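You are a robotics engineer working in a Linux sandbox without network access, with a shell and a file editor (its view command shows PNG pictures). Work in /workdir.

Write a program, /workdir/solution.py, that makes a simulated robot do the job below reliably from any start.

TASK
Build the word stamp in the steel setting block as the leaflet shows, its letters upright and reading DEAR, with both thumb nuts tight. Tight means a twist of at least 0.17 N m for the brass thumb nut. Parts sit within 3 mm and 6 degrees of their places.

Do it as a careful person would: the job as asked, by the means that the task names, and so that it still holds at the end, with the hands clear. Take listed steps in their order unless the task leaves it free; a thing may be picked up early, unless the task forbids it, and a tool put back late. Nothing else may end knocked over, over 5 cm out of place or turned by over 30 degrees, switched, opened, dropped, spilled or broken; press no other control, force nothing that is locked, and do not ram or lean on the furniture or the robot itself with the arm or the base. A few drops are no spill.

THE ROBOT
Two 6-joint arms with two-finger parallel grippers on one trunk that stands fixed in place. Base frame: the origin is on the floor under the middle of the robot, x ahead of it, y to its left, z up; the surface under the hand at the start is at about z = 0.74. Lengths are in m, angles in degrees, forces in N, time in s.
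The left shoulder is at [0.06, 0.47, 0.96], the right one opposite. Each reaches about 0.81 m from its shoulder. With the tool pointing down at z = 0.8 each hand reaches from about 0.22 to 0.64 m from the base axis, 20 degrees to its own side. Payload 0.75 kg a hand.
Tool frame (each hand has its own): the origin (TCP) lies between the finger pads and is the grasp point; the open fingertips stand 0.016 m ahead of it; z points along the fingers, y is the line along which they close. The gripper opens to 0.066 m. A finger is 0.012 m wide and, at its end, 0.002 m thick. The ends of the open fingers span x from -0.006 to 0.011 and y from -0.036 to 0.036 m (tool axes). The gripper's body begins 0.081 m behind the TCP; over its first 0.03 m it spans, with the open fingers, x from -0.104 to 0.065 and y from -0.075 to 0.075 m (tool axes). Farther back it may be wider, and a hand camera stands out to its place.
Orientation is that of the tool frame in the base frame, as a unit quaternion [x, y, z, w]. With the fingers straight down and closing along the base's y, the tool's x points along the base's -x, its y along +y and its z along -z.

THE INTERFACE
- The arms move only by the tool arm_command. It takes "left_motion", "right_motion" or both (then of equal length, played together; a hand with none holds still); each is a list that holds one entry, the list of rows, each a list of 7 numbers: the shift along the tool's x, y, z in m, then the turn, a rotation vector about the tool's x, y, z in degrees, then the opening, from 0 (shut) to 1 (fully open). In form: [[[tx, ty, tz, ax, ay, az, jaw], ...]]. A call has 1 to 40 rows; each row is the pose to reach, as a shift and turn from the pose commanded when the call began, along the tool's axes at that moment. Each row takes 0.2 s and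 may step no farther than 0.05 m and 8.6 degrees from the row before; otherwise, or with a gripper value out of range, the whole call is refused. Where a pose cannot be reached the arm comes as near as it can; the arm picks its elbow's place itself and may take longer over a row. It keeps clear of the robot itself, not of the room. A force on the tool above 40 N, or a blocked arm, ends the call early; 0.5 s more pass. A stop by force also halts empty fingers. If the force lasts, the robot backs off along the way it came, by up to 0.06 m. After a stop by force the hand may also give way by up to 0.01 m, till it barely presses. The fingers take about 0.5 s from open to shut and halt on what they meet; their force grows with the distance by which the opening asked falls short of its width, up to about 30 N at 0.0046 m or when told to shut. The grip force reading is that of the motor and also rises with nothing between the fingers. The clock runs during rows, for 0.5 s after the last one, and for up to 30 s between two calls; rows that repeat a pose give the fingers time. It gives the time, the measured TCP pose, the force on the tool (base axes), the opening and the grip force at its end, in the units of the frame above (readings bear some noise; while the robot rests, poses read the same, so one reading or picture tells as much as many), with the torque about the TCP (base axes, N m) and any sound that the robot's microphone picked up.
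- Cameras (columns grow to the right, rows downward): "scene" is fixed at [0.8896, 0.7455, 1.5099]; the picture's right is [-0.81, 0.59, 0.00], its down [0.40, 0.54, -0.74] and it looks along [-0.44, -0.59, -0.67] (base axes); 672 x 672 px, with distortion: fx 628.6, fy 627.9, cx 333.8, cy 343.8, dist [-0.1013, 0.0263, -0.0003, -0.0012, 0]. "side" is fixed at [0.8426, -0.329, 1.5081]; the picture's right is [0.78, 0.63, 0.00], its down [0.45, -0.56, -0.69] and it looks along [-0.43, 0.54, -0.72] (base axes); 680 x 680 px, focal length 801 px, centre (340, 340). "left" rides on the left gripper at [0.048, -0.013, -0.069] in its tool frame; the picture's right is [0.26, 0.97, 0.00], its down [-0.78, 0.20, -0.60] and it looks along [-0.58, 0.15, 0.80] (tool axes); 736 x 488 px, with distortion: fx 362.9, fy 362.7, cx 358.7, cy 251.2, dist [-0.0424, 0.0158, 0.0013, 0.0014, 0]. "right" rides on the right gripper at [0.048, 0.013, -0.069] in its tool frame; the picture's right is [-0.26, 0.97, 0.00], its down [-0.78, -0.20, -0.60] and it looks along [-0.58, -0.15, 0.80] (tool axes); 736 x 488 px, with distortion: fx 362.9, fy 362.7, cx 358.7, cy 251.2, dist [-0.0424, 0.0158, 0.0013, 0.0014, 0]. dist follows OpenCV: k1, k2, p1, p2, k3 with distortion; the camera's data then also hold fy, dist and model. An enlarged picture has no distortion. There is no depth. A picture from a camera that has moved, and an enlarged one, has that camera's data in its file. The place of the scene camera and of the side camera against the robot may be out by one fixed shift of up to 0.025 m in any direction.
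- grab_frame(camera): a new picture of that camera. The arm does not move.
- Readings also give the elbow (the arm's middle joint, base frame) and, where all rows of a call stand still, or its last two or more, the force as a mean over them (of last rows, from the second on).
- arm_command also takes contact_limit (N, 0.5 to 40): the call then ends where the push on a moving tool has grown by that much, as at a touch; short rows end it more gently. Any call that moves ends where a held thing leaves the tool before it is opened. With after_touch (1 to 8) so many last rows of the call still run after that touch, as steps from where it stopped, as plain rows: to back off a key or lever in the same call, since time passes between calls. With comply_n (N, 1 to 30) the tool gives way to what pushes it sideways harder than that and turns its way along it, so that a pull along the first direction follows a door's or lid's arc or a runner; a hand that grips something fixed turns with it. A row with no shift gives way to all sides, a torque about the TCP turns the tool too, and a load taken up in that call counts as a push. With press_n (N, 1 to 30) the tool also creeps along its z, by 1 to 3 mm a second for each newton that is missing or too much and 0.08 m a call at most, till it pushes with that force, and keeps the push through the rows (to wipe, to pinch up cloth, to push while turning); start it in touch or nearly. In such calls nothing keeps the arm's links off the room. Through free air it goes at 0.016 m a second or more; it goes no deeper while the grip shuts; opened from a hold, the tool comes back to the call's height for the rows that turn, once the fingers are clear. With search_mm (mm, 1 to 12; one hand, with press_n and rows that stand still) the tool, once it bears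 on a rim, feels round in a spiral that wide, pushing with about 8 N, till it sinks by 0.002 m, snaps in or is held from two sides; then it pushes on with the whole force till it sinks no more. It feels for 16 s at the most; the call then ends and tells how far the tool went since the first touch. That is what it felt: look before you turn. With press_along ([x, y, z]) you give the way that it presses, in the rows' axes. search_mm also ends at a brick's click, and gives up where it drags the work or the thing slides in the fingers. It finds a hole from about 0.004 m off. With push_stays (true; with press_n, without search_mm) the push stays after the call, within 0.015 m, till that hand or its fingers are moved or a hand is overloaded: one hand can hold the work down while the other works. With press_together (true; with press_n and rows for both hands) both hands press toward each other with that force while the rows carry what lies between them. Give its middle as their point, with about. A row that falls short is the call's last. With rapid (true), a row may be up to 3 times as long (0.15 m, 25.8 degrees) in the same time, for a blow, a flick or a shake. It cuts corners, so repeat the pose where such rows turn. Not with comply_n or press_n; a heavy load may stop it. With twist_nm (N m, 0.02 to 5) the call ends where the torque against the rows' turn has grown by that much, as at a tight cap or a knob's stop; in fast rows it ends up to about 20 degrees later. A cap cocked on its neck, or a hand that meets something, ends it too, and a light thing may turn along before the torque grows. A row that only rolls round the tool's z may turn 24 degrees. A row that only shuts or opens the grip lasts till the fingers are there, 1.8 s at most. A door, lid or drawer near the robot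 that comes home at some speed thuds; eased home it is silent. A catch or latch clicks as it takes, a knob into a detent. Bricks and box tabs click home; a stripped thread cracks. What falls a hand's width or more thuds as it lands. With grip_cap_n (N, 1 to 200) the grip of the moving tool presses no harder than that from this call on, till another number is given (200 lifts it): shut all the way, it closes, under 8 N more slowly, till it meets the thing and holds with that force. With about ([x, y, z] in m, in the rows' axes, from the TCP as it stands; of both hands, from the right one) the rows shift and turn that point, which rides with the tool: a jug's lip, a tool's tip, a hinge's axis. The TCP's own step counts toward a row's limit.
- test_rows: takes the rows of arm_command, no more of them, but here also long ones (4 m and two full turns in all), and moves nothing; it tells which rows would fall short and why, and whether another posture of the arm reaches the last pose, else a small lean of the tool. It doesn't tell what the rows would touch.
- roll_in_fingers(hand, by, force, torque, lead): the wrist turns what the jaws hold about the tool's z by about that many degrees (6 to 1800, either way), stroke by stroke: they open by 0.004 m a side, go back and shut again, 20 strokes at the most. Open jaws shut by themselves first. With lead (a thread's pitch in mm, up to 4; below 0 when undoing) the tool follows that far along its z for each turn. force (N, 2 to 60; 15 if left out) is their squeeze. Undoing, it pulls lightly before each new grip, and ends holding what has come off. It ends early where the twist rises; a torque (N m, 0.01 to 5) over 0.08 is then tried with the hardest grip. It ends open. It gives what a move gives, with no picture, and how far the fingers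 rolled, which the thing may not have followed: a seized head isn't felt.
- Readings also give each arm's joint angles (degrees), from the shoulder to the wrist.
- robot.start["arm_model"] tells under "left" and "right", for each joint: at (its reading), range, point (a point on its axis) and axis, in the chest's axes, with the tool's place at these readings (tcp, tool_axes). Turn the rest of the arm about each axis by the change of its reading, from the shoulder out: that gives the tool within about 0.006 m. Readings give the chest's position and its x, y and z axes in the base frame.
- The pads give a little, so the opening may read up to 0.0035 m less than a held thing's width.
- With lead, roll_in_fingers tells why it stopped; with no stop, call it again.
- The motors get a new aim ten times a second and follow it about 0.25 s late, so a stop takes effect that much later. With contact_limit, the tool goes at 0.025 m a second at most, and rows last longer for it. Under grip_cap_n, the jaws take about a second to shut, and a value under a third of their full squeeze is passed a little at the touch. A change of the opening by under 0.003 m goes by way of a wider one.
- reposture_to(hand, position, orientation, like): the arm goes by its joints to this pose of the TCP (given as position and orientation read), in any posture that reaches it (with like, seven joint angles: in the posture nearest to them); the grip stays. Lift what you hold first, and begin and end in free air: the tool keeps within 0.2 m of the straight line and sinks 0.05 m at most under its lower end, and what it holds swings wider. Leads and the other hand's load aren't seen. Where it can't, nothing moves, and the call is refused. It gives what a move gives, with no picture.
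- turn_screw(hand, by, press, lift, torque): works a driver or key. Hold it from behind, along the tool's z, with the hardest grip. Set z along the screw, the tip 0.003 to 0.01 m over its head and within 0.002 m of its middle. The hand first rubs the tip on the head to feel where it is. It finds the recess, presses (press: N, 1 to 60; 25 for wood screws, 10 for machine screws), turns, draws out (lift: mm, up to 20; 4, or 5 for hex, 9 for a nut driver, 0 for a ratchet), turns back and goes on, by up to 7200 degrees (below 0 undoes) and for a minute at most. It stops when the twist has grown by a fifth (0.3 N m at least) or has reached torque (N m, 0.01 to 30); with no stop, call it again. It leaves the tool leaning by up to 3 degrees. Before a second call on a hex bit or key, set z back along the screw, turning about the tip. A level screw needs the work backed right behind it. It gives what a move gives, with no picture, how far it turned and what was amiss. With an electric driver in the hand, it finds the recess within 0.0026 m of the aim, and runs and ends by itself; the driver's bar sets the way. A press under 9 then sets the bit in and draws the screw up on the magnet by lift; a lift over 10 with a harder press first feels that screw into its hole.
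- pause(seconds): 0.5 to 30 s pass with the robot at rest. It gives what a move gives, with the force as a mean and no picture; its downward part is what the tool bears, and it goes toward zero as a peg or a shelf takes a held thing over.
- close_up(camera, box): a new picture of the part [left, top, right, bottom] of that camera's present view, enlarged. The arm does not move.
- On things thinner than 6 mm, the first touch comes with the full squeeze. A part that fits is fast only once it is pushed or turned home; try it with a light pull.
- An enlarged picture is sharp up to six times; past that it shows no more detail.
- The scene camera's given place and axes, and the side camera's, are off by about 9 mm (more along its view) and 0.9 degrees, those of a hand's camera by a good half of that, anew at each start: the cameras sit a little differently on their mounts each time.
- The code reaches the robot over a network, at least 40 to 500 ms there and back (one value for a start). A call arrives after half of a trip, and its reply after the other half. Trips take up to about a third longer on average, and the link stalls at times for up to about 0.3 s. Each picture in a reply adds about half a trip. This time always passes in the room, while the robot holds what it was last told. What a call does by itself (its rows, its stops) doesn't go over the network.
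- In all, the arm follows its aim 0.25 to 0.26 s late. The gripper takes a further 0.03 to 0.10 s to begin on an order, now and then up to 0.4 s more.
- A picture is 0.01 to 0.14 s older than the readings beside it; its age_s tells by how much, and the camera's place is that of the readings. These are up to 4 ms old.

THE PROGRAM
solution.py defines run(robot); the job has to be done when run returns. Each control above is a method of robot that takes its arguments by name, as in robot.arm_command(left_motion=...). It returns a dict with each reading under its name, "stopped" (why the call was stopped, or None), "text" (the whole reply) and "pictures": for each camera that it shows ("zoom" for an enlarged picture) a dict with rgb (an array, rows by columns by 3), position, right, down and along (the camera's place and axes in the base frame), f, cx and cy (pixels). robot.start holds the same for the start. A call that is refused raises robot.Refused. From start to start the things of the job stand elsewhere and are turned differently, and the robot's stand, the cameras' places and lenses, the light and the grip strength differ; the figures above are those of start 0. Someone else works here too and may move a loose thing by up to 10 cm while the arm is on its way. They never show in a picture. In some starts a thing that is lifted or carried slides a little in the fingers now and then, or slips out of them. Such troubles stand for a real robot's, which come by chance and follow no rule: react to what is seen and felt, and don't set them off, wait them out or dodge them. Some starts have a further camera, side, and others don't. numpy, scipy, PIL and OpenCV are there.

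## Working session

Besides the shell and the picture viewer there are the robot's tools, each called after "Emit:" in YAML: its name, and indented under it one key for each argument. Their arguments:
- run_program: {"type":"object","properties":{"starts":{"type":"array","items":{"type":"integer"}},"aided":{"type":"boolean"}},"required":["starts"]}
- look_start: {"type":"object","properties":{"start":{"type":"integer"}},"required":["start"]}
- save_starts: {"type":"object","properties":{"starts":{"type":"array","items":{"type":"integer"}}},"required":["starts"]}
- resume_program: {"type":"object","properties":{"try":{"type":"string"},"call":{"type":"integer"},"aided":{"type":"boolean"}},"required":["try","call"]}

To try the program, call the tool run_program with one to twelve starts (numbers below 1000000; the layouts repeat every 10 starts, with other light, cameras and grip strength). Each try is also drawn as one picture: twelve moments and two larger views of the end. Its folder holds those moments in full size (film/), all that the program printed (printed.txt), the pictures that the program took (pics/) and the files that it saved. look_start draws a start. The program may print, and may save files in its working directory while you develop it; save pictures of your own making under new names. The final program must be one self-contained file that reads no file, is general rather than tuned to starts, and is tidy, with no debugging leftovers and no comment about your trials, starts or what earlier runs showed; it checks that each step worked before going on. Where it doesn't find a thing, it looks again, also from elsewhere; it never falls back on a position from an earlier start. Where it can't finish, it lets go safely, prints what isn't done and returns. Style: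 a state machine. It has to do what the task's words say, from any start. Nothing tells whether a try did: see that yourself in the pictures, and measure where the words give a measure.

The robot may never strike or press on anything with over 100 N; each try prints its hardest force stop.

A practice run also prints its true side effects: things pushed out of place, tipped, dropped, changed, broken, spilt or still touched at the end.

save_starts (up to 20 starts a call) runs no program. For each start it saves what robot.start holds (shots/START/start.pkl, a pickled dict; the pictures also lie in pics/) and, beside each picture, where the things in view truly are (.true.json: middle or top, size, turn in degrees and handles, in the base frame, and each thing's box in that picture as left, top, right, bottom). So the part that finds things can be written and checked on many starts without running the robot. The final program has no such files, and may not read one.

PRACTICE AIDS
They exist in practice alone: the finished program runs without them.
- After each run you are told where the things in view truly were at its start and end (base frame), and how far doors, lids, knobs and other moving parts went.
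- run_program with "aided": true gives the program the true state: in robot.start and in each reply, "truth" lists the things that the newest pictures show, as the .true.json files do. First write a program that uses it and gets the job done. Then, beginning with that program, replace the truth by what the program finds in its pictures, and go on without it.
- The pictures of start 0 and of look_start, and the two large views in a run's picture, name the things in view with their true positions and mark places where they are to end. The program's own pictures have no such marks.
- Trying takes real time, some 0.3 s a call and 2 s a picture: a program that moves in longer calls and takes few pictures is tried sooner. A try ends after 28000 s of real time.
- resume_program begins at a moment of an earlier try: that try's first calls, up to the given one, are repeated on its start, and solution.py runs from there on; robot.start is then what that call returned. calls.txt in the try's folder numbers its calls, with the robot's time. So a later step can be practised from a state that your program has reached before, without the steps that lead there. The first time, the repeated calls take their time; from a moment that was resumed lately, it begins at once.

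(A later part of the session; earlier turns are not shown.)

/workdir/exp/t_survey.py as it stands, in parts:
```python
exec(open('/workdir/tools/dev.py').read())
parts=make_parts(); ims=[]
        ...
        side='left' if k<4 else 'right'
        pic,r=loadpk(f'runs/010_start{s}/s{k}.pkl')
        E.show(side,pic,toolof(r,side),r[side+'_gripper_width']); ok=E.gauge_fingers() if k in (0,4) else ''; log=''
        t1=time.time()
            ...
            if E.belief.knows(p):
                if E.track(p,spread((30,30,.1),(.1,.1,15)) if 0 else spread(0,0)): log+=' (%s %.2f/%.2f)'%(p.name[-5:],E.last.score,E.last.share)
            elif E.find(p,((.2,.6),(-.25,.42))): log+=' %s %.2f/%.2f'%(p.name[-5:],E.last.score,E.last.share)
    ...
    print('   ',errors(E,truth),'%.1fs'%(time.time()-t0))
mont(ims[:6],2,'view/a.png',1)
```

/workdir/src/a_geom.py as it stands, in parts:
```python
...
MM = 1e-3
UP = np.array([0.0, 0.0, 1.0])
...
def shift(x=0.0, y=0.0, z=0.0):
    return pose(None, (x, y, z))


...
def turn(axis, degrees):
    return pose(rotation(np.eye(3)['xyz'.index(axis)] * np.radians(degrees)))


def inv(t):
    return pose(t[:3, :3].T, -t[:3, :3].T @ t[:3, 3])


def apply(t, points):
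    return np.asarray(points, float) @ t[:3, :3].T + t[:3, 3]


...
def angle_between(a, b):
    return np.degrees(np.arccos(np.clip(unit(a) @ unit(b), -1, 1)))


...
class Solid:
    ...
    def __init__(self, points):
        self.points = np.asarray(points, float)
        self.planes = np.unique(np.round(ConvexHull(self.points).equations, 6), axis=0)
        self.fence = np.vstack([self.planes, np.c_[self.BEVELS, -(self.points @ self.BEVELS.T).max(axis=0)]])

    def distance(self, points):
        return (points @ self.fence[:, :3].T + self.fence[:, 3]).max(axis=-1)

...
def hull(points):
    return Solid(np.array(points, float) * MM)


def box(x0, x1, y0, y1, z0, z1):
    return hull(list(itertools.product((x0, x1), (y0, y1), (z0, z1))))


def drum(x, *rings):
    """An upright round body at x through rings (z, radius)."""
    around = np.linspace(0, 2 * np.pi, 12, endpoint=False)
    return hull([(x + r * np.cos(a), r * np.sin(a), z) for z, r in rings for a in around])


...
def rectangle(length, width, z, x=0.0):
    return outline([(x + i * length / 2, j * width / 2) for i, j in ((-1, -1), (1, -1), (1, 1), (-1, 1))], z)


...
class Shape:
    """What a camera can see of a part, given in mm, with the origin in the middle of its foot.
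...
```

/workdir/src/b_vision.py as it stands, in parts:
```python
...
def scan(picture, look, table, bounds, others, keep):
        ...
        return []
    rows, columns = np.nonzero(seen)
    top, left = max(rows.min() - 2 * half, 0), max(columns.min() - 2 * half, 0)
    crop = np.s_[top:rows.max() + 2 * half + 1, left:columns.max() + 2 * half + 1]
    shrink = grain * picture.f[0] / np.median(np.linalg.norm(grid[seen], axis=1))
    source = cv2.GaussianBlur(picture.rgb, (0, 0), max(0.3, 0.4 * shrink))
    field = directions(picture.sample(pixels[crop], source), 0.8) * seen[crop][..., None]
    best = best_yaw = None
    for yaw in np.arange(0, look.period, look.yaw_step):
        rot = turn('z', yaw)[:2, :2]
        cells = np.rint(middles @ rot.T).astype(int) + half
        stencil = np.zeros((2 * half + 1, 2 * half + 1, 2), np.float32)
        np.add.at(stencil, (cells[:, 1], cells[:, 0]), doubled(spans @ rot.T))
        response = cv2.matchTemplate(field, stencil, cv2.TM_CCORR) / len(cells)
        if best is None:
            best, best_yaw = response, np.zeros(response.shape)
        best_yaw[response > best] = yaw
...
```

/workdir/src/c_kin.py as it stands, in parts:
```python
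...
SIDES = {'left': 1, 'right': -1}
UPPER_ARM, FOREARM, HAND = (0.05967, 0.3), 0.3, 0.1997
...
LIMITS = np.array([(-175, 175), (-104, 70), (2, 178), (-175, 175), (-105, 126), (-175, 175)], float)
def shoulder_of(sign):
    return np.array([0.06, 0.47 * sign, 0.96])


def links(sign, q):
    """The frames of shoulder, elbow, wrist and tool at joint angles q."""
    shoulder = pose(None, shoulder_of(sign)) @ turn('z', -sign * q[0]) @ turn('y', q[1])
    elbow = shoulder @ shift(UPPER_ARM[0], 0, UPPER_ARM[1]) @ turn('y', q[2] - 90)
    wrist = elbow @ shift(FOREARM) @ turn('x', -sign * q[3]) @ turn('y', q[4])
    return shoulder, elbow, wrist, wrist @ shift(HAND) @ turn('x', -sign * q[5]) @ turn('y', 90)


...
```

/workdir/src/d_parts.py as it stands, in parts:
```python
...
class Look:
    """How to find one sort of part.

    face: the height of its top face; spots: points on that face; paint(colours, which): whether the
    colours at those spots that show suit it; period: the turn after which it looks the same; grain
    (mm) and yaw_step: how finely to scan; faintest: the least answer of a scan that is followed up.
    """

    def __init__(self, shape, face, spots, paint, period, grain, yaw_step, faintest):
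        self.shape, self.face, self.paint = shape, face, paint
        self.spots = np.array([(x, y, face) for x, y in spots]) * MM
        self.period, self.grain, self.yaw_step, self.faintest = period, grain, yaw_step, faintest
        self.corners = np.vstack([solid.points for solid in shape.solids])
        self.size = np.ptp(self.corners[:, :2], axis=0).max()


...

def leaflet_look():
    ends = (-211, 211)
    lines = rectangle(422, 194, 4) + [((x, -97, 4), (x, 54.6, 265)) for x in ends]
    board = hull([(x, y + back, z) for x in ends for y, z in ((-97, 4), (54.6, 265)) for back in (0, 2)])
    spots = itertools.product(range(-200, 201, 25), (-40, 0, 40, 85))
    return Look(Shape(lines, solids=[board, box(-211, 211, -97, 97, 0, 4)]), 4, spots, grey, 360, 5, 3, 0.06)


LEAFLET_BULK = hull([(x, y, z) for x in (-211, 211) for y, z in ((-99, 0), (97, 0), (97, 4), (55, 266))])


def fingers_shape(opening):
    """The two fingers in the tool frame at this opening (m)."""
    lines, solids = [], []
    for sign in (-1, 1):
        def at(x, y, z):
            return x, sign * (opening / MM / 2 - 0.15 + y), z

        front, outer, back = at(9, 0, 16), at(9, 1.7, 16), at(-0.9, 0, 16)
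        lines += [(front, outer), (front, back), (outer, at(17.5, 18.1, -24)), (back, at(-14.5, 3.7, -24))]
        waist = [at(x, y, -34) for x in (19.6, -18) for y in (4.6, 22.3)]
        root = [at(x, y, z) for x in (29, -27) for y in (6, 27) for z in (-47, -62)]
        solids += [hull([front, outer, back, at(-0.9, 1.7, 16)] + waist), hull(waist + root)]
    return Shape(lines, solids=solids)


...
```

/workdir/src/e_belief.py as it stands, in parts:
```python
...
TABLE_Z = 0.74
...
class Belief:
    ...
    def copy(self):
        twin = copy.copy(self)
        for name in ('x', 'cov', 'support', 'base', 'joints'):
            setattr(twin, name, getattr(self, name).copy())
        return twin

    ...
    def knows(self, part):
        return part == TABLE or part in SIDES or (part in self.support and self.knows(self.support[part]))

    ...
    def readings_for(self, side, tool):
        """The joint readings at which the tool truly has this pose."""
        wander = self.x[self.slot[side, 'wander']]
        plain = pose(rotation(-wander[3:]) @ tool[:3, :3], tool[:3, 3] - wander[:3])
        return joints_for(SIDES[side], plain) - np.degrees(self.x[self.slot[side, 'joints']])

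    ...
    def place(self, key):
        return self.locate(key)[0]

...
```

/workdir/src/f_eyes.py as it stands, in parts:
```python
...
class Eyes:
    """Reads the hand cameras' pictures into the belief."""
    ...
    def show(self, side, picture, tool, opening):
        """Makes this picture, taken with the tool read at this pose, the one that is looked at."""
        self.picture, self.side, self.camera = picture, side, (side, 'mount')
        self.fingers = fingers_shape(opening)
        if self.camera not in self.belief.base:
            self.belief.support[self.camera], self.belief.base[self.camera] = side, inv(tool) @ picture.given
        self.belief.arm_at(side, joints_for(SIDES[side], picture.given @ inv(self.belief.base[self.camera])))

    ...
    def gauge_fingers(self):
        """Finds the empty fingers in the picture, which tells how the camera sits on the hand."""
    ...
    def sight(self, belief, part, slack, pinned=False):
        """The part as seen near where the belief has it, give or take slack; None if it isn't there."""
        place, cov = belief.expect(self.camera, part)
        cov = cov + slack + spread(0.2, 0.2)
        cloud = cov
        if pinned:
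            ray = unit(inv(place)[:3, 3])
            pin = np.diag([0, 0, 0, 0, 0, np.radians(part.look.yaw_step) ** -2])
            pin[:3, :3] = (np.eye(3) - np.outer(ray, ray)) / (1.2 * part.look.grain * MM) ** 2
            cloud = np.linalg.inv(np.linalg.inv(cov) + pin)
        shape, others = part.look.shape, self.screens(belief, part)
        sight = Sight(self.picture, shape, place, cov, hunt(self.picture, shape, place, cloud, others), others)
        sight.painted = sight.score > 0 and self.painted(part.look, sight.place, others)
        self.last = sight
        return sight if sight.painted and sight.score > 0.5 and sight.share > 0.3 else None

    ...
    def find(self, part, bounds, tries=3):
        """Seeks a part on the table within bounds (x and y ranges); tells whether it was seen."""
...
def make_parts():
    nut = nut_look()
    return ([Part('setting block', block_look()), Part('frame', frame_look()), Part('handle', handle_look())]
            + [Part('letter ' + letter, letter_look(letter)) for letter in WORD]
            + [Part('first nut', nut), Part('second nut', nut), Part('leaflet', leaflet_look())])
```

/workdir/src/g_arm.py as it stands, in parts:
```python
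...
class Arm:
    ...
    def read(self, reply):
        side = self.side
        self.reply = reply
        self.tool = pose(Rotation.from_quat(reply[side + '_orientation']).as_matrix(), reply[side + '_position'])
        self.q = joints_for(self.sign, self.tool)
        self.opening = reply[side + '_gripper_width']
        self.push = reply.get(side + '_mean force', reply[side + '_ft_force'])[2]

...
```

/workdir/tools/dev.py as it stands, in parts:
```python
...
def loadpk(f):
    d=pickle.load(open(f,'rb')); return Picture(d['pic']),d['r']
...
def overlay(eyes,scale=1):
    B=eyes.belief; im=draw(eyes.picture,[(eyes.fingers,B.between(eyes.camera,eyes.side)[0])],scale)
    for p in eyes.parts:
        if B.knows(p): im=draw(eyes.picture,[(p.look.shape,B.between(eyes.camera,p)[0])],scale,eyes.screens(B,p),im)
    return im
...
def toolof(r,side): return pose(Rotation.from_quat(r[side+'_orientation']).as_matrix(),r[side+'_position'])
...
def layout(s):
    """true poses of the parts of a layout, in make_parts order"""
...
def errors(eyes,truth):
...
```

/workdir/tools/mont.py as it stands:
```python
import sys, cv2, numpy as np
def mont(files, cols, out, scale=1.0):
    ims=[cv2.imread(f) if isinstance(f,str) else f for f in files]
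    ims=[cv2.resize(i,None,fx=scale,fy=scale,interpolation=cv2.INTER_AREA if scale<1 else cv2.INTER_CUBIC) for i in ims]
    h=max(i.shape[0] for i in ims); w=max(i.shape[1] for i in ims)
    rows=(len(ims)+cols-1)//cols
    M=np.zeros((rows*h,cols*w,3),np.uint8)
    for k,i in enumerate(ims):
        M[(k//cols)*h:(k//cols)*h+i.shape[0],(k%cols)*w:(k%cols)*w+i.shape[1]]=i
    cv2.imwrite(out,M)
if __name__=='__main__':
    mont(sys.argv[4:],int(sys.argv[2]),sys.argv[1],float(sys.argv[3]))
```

```bash
cd /workdir
python - <<'EOF'
import re
p='/workdir/src/d_parts.py'; s=open(p).read()
s=s.replace('''    (mm) and yaw_step: how finely to scan; faintest: the least answer of a scan that is followed up.
    """

    def __init__(self, shape, face, spots, paint, period, grain, yaw_step, faintest):''','''    (mm) and yaw_step: how finely to scan; faintest: the least answer of a scan that is followed up.
    """

    def __init__(self, shape, face, spots, paint, period, grain, yaw_step, faintest):
        self.yaws = np.arange(0, period, yaw_step)''')
s=s.replace('''    return Look(Shape(lines, solids=[board, box(-211, 211, -97, 97, 0, 4)]), 4, spots, grey, 360, 5, 3, 0.06)''','''    look = Look(Shape(lines, solids=[board, box(-211, 211, -97, 97, 0, 4)]), 4, spots, grey, 360, 5, 3, 0.06)
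    look.yaws = np.arange(-120, -59, 3)
    return look''')
open(p,'w').write(s)
p='/workdir/src/b_vision.py'; s=open(p).read()
s=s.replace("for yaw in np.arange(0, look.period, look.yaw_step):","for yaw in look.yaws:")
open(p,'w').write(s)
EOF
cat > exp/t_leaf.py <<'EOF'
exec(open('/workdir/tools/dev.py').read())
parts=make_parts(); ims=[]
for s in (20,23,24,25,27,28,29):
  for k in (2,0):
    E=Eyes(parts); truth=layout(s); t0=time.time(); side='left'
    pic,r=loadpk(f'runs/010_start{s}/s{k}.pkl')
    E.show(side,pic,toolof(r,side),r[side+'_gripper_width']); ok=E.gauge_fingers()
    f=E.find(parts[-1],((.25,.55),(.3,.8)),5)
    print(s,k,ok,f,'%.2f/%.2f'%(E.last.score,E.last.share),errors(E,truth).split('|')[-1],'%.1fs'%(time.time()-t0)); ims.append(overlay(E))
mont(ims,4,'view/a.png',.55)
EOF
python exp/t_leaf.py
```

```text
20 2 True True 0.50/0.86  12.1,-9.1,-5 2.2s
20 0 True True 0.92/0.49  2.7,11.9,0 2.6s
23 2 True True 0.89/0.81  (0.388,0.495,-91) 2.2s
23 0 True True 0.84/0.36  (0.388,0.507,-91) 2.5s
24 2 True False 0.46/0.41  -- 1.5s
24 0 True True 0.87/0.51  (0.390,0.519,-91) 2.4s
25 2 True True 0.66/0.72  (0.390,0.606,-90) 1.9s
25 0 True True 0.86/0.36  (0.376,0.557,-92) 2.3s
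27 2 True True 0.66/0.50  -15.9,241.9,-21 1.5s
27 0 True True 0.87/0.47  -9.8,11.0,1 2.7s
28 2 True True 0.64/0.61  100.9,-11.9,-21 2.2s
28 0 True False 0.56/0.62  -- 2.4s
29 2 True True 0.72/0.63  44.3,5.7,-12 1.8s
29 0 True False 0.97/0.18  -- 2.3s
```

View /workdir/view/a.png

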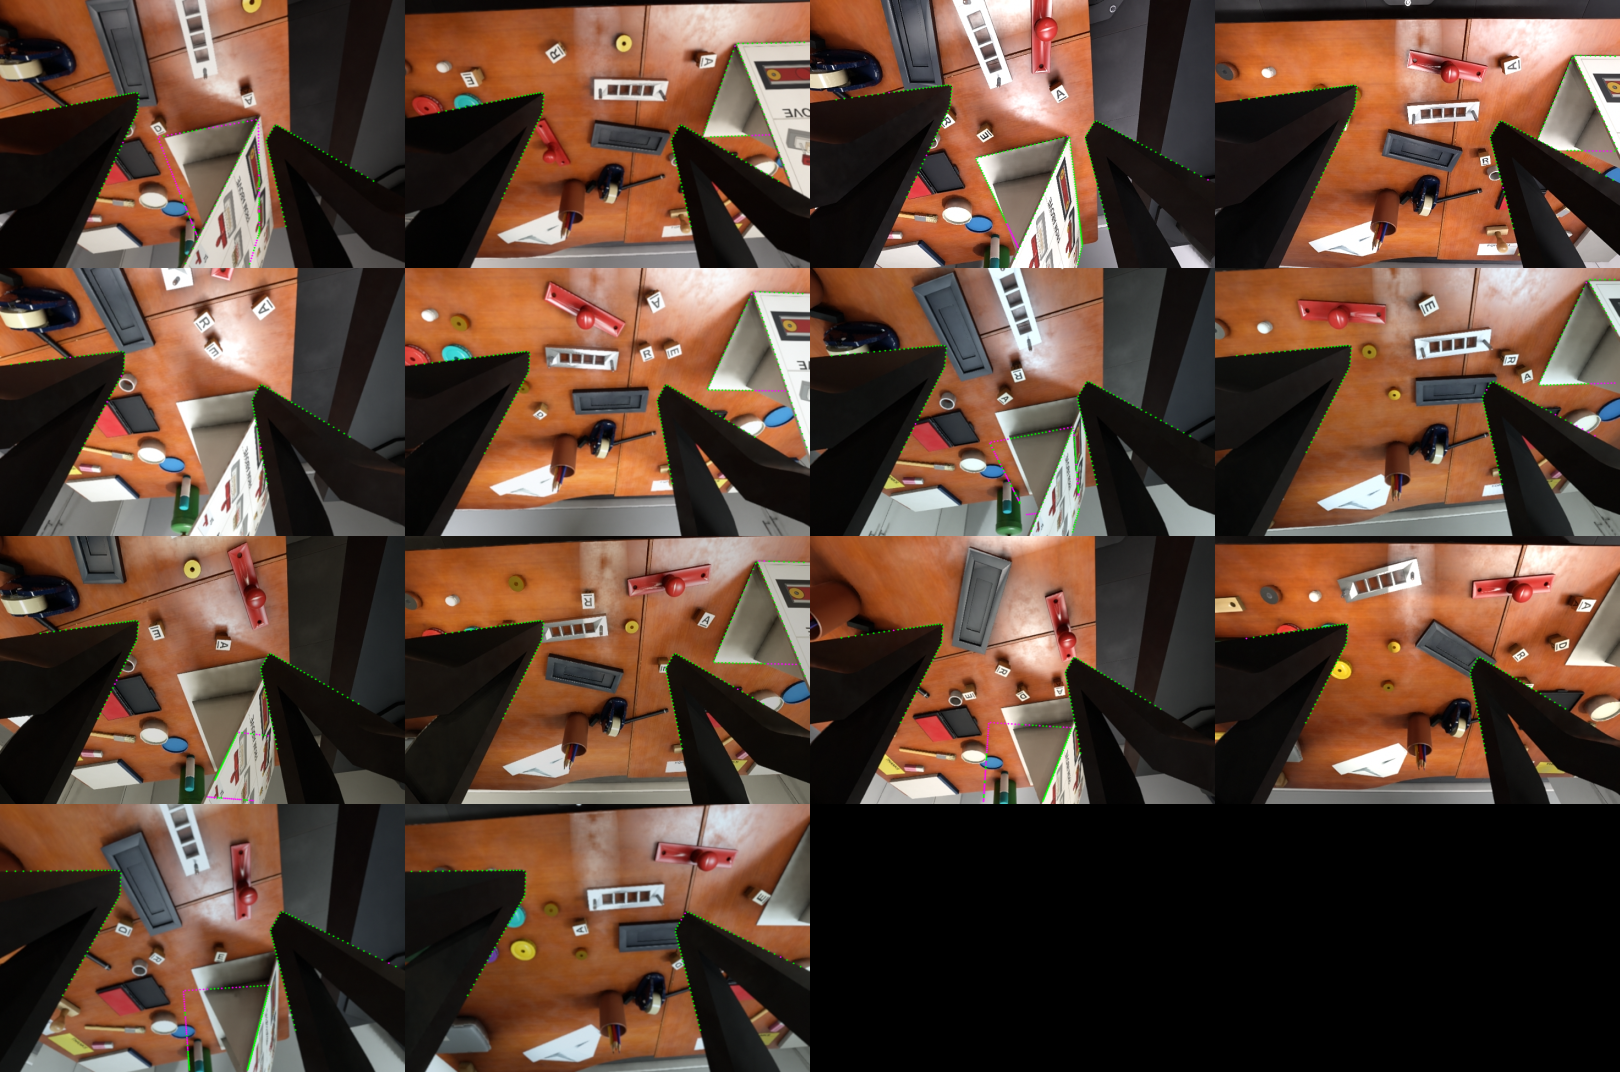

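```bash
cd /workdir && python - <<'EOF'
p='/workdir/src/d_parts.py'; s=open(p).read()
a=s.index('def leaflet_look'); b=s.index('def fingers_shape')
s=s[:a]+'''def leaflet_look():
    ends = (-200, 200)
    lines = rectangle(400, 194, 4) + [((x, -97, 4), (x, 54.6, 265)) for x in ends]
    board = hull([(x, y + back, z) for x in ends for y, z in ((-97, 4), (54.6, 265)) for back in (0, 2)])
    props = hull([(x, y, z) for x in (-135, 135) for y, z in ((-94, 4), (85, 4), (25, 205))])
    spots = itertools.product((-190, -175, -160, 160, 175, 190), range(-80, 90, 20))
    look = Look(Shape(lines, solids=[board, props, box(-200, 200, -97, 97, 0, 4)]), 4, spots, grey, 360, 4, 3, 0.05)
    look.yaws, look.surest = np.arange(-120, -59, 3), 0.75
    return look


LEAFLET_BULK = hull([(x, y, z) for x in (-200, 200) for y, z in ((-99, 0), (97, 0), (97, 4), (55, 266))])


'''+s[b:]
s=s.replace("        self.yaws = np.arange(0, period, yaw_step)","        self.yaws, self.surest = np.arange(0, period, yaw_step), 0.5")
open(p,'w').write(s)
p='/workdir/src/f_eyes.py'; s=open(p).read()
s=s.replace("sight.painted and sight.score > 0.5 and","sight.painted and sight.score > part.look.surest and")
open(p,'w').write(s)
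EOF
sed -i 's/for k in (2,0)/for k in (1,0)/; s/(.3,.8)),5)/(.3,.8)),8)/' exp/t_leaf.py; python exp/t_leaf.py
```

```text
20 1 True True 0.95/0.66  5.4,2.3,2 4.0s
20 0 True True 0.99/0.47  0.1,1.7,1 2.9s
23 1 True True 0.97/0.46  (0.392,0.495,-90) 3.5s
23 0 True True 1.00/0.33  (0.384,0.490,-90) 3.2s
24 1 True True 0.91/0.56  (0.391,0.505,-92) 3.2s
24 0 True True 0.96/0.48  (0.390,0.507,-91) 3.3s
25 1 True True 0.95/0.53  (0.403,0.548,-95) 3.5s
25 0 True True 0.98/0.34  (0.376,0.546,-92) 2.8s
27 1 True True 0.95/0.51  0.8,1.0,2 2.7s
27 0 True True 0.97/0.44  -14.4,1.3,2 3.6s
28 1 True True 0.99/0.54  2.1,-2.4,-0 3.5s
28 0 True False 0.41/0.38  -- 3.4s
29 1 True True 0.99/0.44  -4.1,-1.3,1 3.8s
29 0 True False 0.22/0.36  -- 3.2s
```

View /workdir/view/a.png

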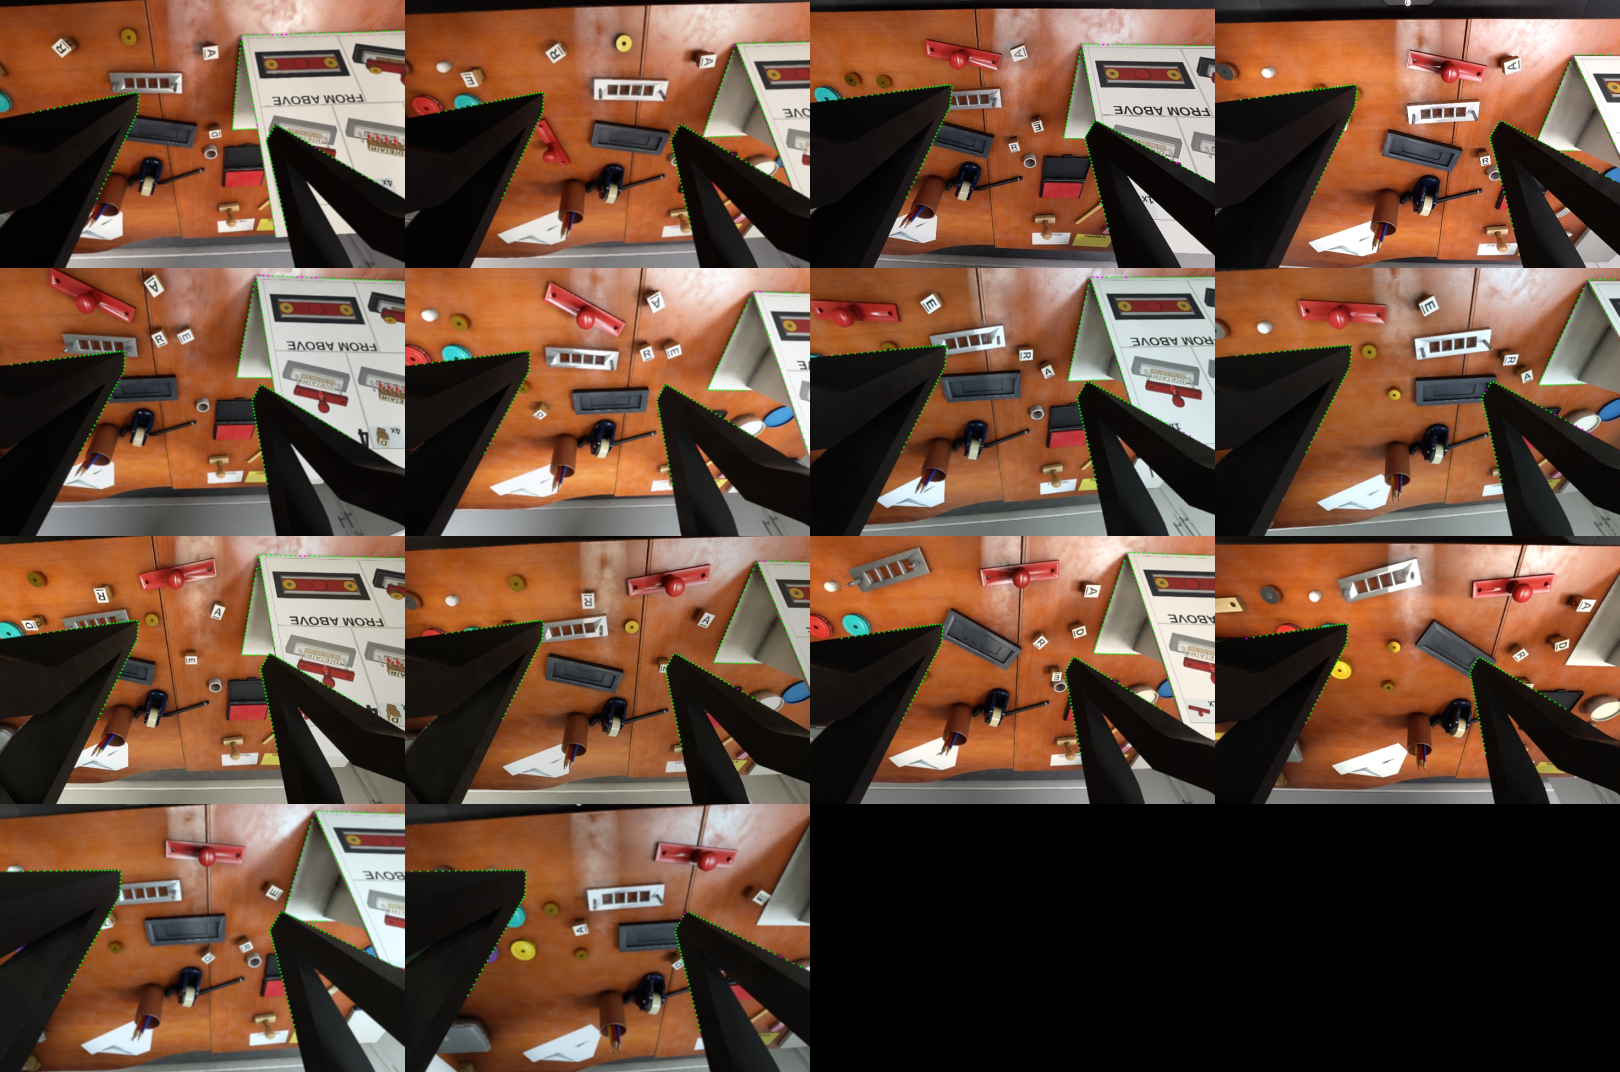

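```bash
cd /workdir && cat > src/h_plan.py <<'EOF'


# ---------------------------------------------------------------- planning

REACH, EASY_REACH = 0.598, 0.585
CLUTTER_Z = TABLE_Z + 0.04
FAR_X, FAR_Z = 0.585, 0.935
FINGERTIP = 16.0


def skin(solid, spacing):
    """Points all over the surface of a convex body."""
    points = []
    for a, b, c in solid.points[ConvexHull(solid.points).simplices]:
        count = int(np.linalg.norm([b - a, c - b, a - c], axis=1).max() / spacing) + 1
        points += [a + ((b - a) * i + (c - a) * j) / count for i in range(count + 1) for j in range(count + 1 - i)]
    points = np.array(points)
    return np.vstack([solid.points, points[np.unique(np.round(points / spacing), axis=0, return_index=True)[1]]])


FINGERS = np.vstack([skin(solid, spacing * MM) for solid, spacing in zip(fingers_shape(MM).solids, (5, 9, 5, 9))])
BULK = np.vstack([skin(solid, 16 * MM) for solid in (
    box(-34, 28, -75, 75, -111, -81), box(-27, 29, -55, 55, -81, -62), box(-115, -34, -28, 28, -150, -90),
    box(28, 72, -40, 40, -111, -58), drum(0, (-240, 40), (-111, 40)))])


class Hold:
    """A way to grip a part: the fingertips' middle in its frame (mm), the tool's turn and lean, its width."""

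    def __init__(self, at, yaw, lean, width, cost=0.0):
        self.tool = shift(*np.multiply(at, MM)) @ turn('z', yaw) @ turn('y', 180 + lean) @ shift(z=-FINGERTIP * MM)
        self.yaw, self.lean, self.width, self.cost = yaw, lean, width * MM, cost


class Move:
    """One pick and place: a part, the hand and its hold, and the place on a support where it is to go."""

    def __init__(self, part, side, hold, support, place):
        self.part, self.side, self.hold, self.support, self.place = part, side, hold, support, place


class Room:
    """Tells where a hand may be, among the known things other than the ones left out."""

    def __init__(self, belief, parts, but=()):
        self.belief, self.bodies = belief, []
        for part in parts:
            if part not in but and belief.knows(part):
                back = inv(belief.place(part))
                self.bodies += [(solid, back, part.look.berth) for solid in part.look.bulk]

    def gap(self, points):
        """How far the points keep from the things."""
        least = 1.0
        for solid, back, berth in self.bodies:
            local = apply(back, points)
            near = np.all((local > solid.low - 0.03) & (local < solid.high + 0.03), axis=1)
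            if near.any():
                least = min(least, solid.distance(local[near]).min() - berth)
        return least

    def arm_cost(self, side, tool):
        """How awkward this tool pose is for the arm and the body of the hand; inf where it can't be."""
        sign = SIDES[side]
        far = np.linalg.norm(apply(tool, (0, 0, -HAND)) - shoulder_of(sign))
        if far > REACH:
            return np.inf
        q = self.belief.readings_for(side, tool)
        if np.any(q < LIMITS[:, 0] + 6) or np.any(q > LIMITS[:, 1] - 6) or q[4] < 15:
            return np.inf
        _, elbow, wrist, _ = links(sign, q)
        bulk = apply(tool, BULK)
        forearm = np.linspace(elbow[:3, 3], wrist[:3, 3], 12) - 0.04 * UP
        gap = self.gap(np.vstack([bulk, forearm]))
        if gap < 4 * MM or bulk[:, 2].min() < CLUTTER_Z:
            return np.inf
        beyond = max(0.0, bulk[bulk[:, 2] < FAR_Z, 0].max(initial=0) - FAR_X)
        return 100 * max(0.0, far - EASY_REACH) + 80 * max(0.0, 0.016 - gap) + (150 * beyond) ** 2

    def finger_gap(self, tool, opening):
        points = FINGERS.copy()
        points[:, 1] += np.sign(points[:, 1]) * opening / 2
        return self.gap(apply(tool, points))

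    def cost(self, side, tool, opening):
        cost = self.arm_cost(side, tool)
        if cost < np.inf:
            gap = self.finger_gap(tool, opening)
            cost += np.inf if gap < 0 else 200 * max(0.0, 4 * MM - gap)
        return cost

    def passes(self, side, path, opening, load):
        """Whether the hand and its load (points in the tool frame) get along a path of joint readings."""
        for q in path:
            tool = self.belief.tool(side, q)
            bulk = apply(tool, BULK)
            if self.gap(bulk) < 4 * MM or self.finger_gap(tool, opening) < 8 * MM:
                return False
            if np.any((bulk[:, 0] > FAR_X + 0.015) & (bulk[:, 2] < FAR_Z)):
                return False
            if len(load) and self.gap(apply(tool, load)) < 8 * MM:
                return False
        return True


def best_hold(room, part, start, ends):
    """The cheapest (cost, side, hold, index of the end) that takes a part from start to one of the ends."""
    best = np.inf, None, None, None
    for side, hold in itertools.product(SIDES, part.look.holds):
        cost = hold.cost + sum(angle_between(at[:3, :3] @ hold.tool[:3, 2], -UP) ** 2 for at in (start, ends[0])) / 800
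        if cost < best[0]:
            cost += room.cost(side, start @ hold.tool, hold.width + 2 * PICK_GAP)
        for index, end in enumerate(ends):
            if cost < best[0]:
                total = cost + room.cost(side, end @ hold.tool, hold.width + 2 * LEAVE_GAP)
                if total < best[0]:
                    best = total, side, hold, index
    return best


PICK_GAP, LEAVE_GAP = 6 * MM, 3 * MM
EOF
python - <<'EOF'
p='/workdir/src/a_geom.py'; s=open(p).read()
s=s.replace('''        self.points = np.asarray(points, float)
''','''        self.points = np.asarray(points, float)
        self.low, self.high = self.points.min(axis=0), self.points.max(axis=0)
''')
open(p,'w').write(s)
EOF
sed -n 1,40p runs/013_start34/calls.txt | cut -c1-200 | head -8; ls runs/010_start20/pics
```

```text
1 1.7 s reposture_to
2 3.1 s reposture_to
3 4.4 s reposture_to
4 9.9 s arm_command
5 13.4 s arm_command
6 14.7 s arm_command
7 15.9 s arm_command
8 17.1 s arm_command
000_left.json
000_left.png
000_right.json
000_right.png
000_scene.json
000_scene.png
000_side.json
000_side.png
005_left.json
005_left.png
007_left.json
007_left.png
010_left.json
010_left.png
012_left.json
012_left.png
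018_right.json
018_right.png
021_right.json
021_right.png
```

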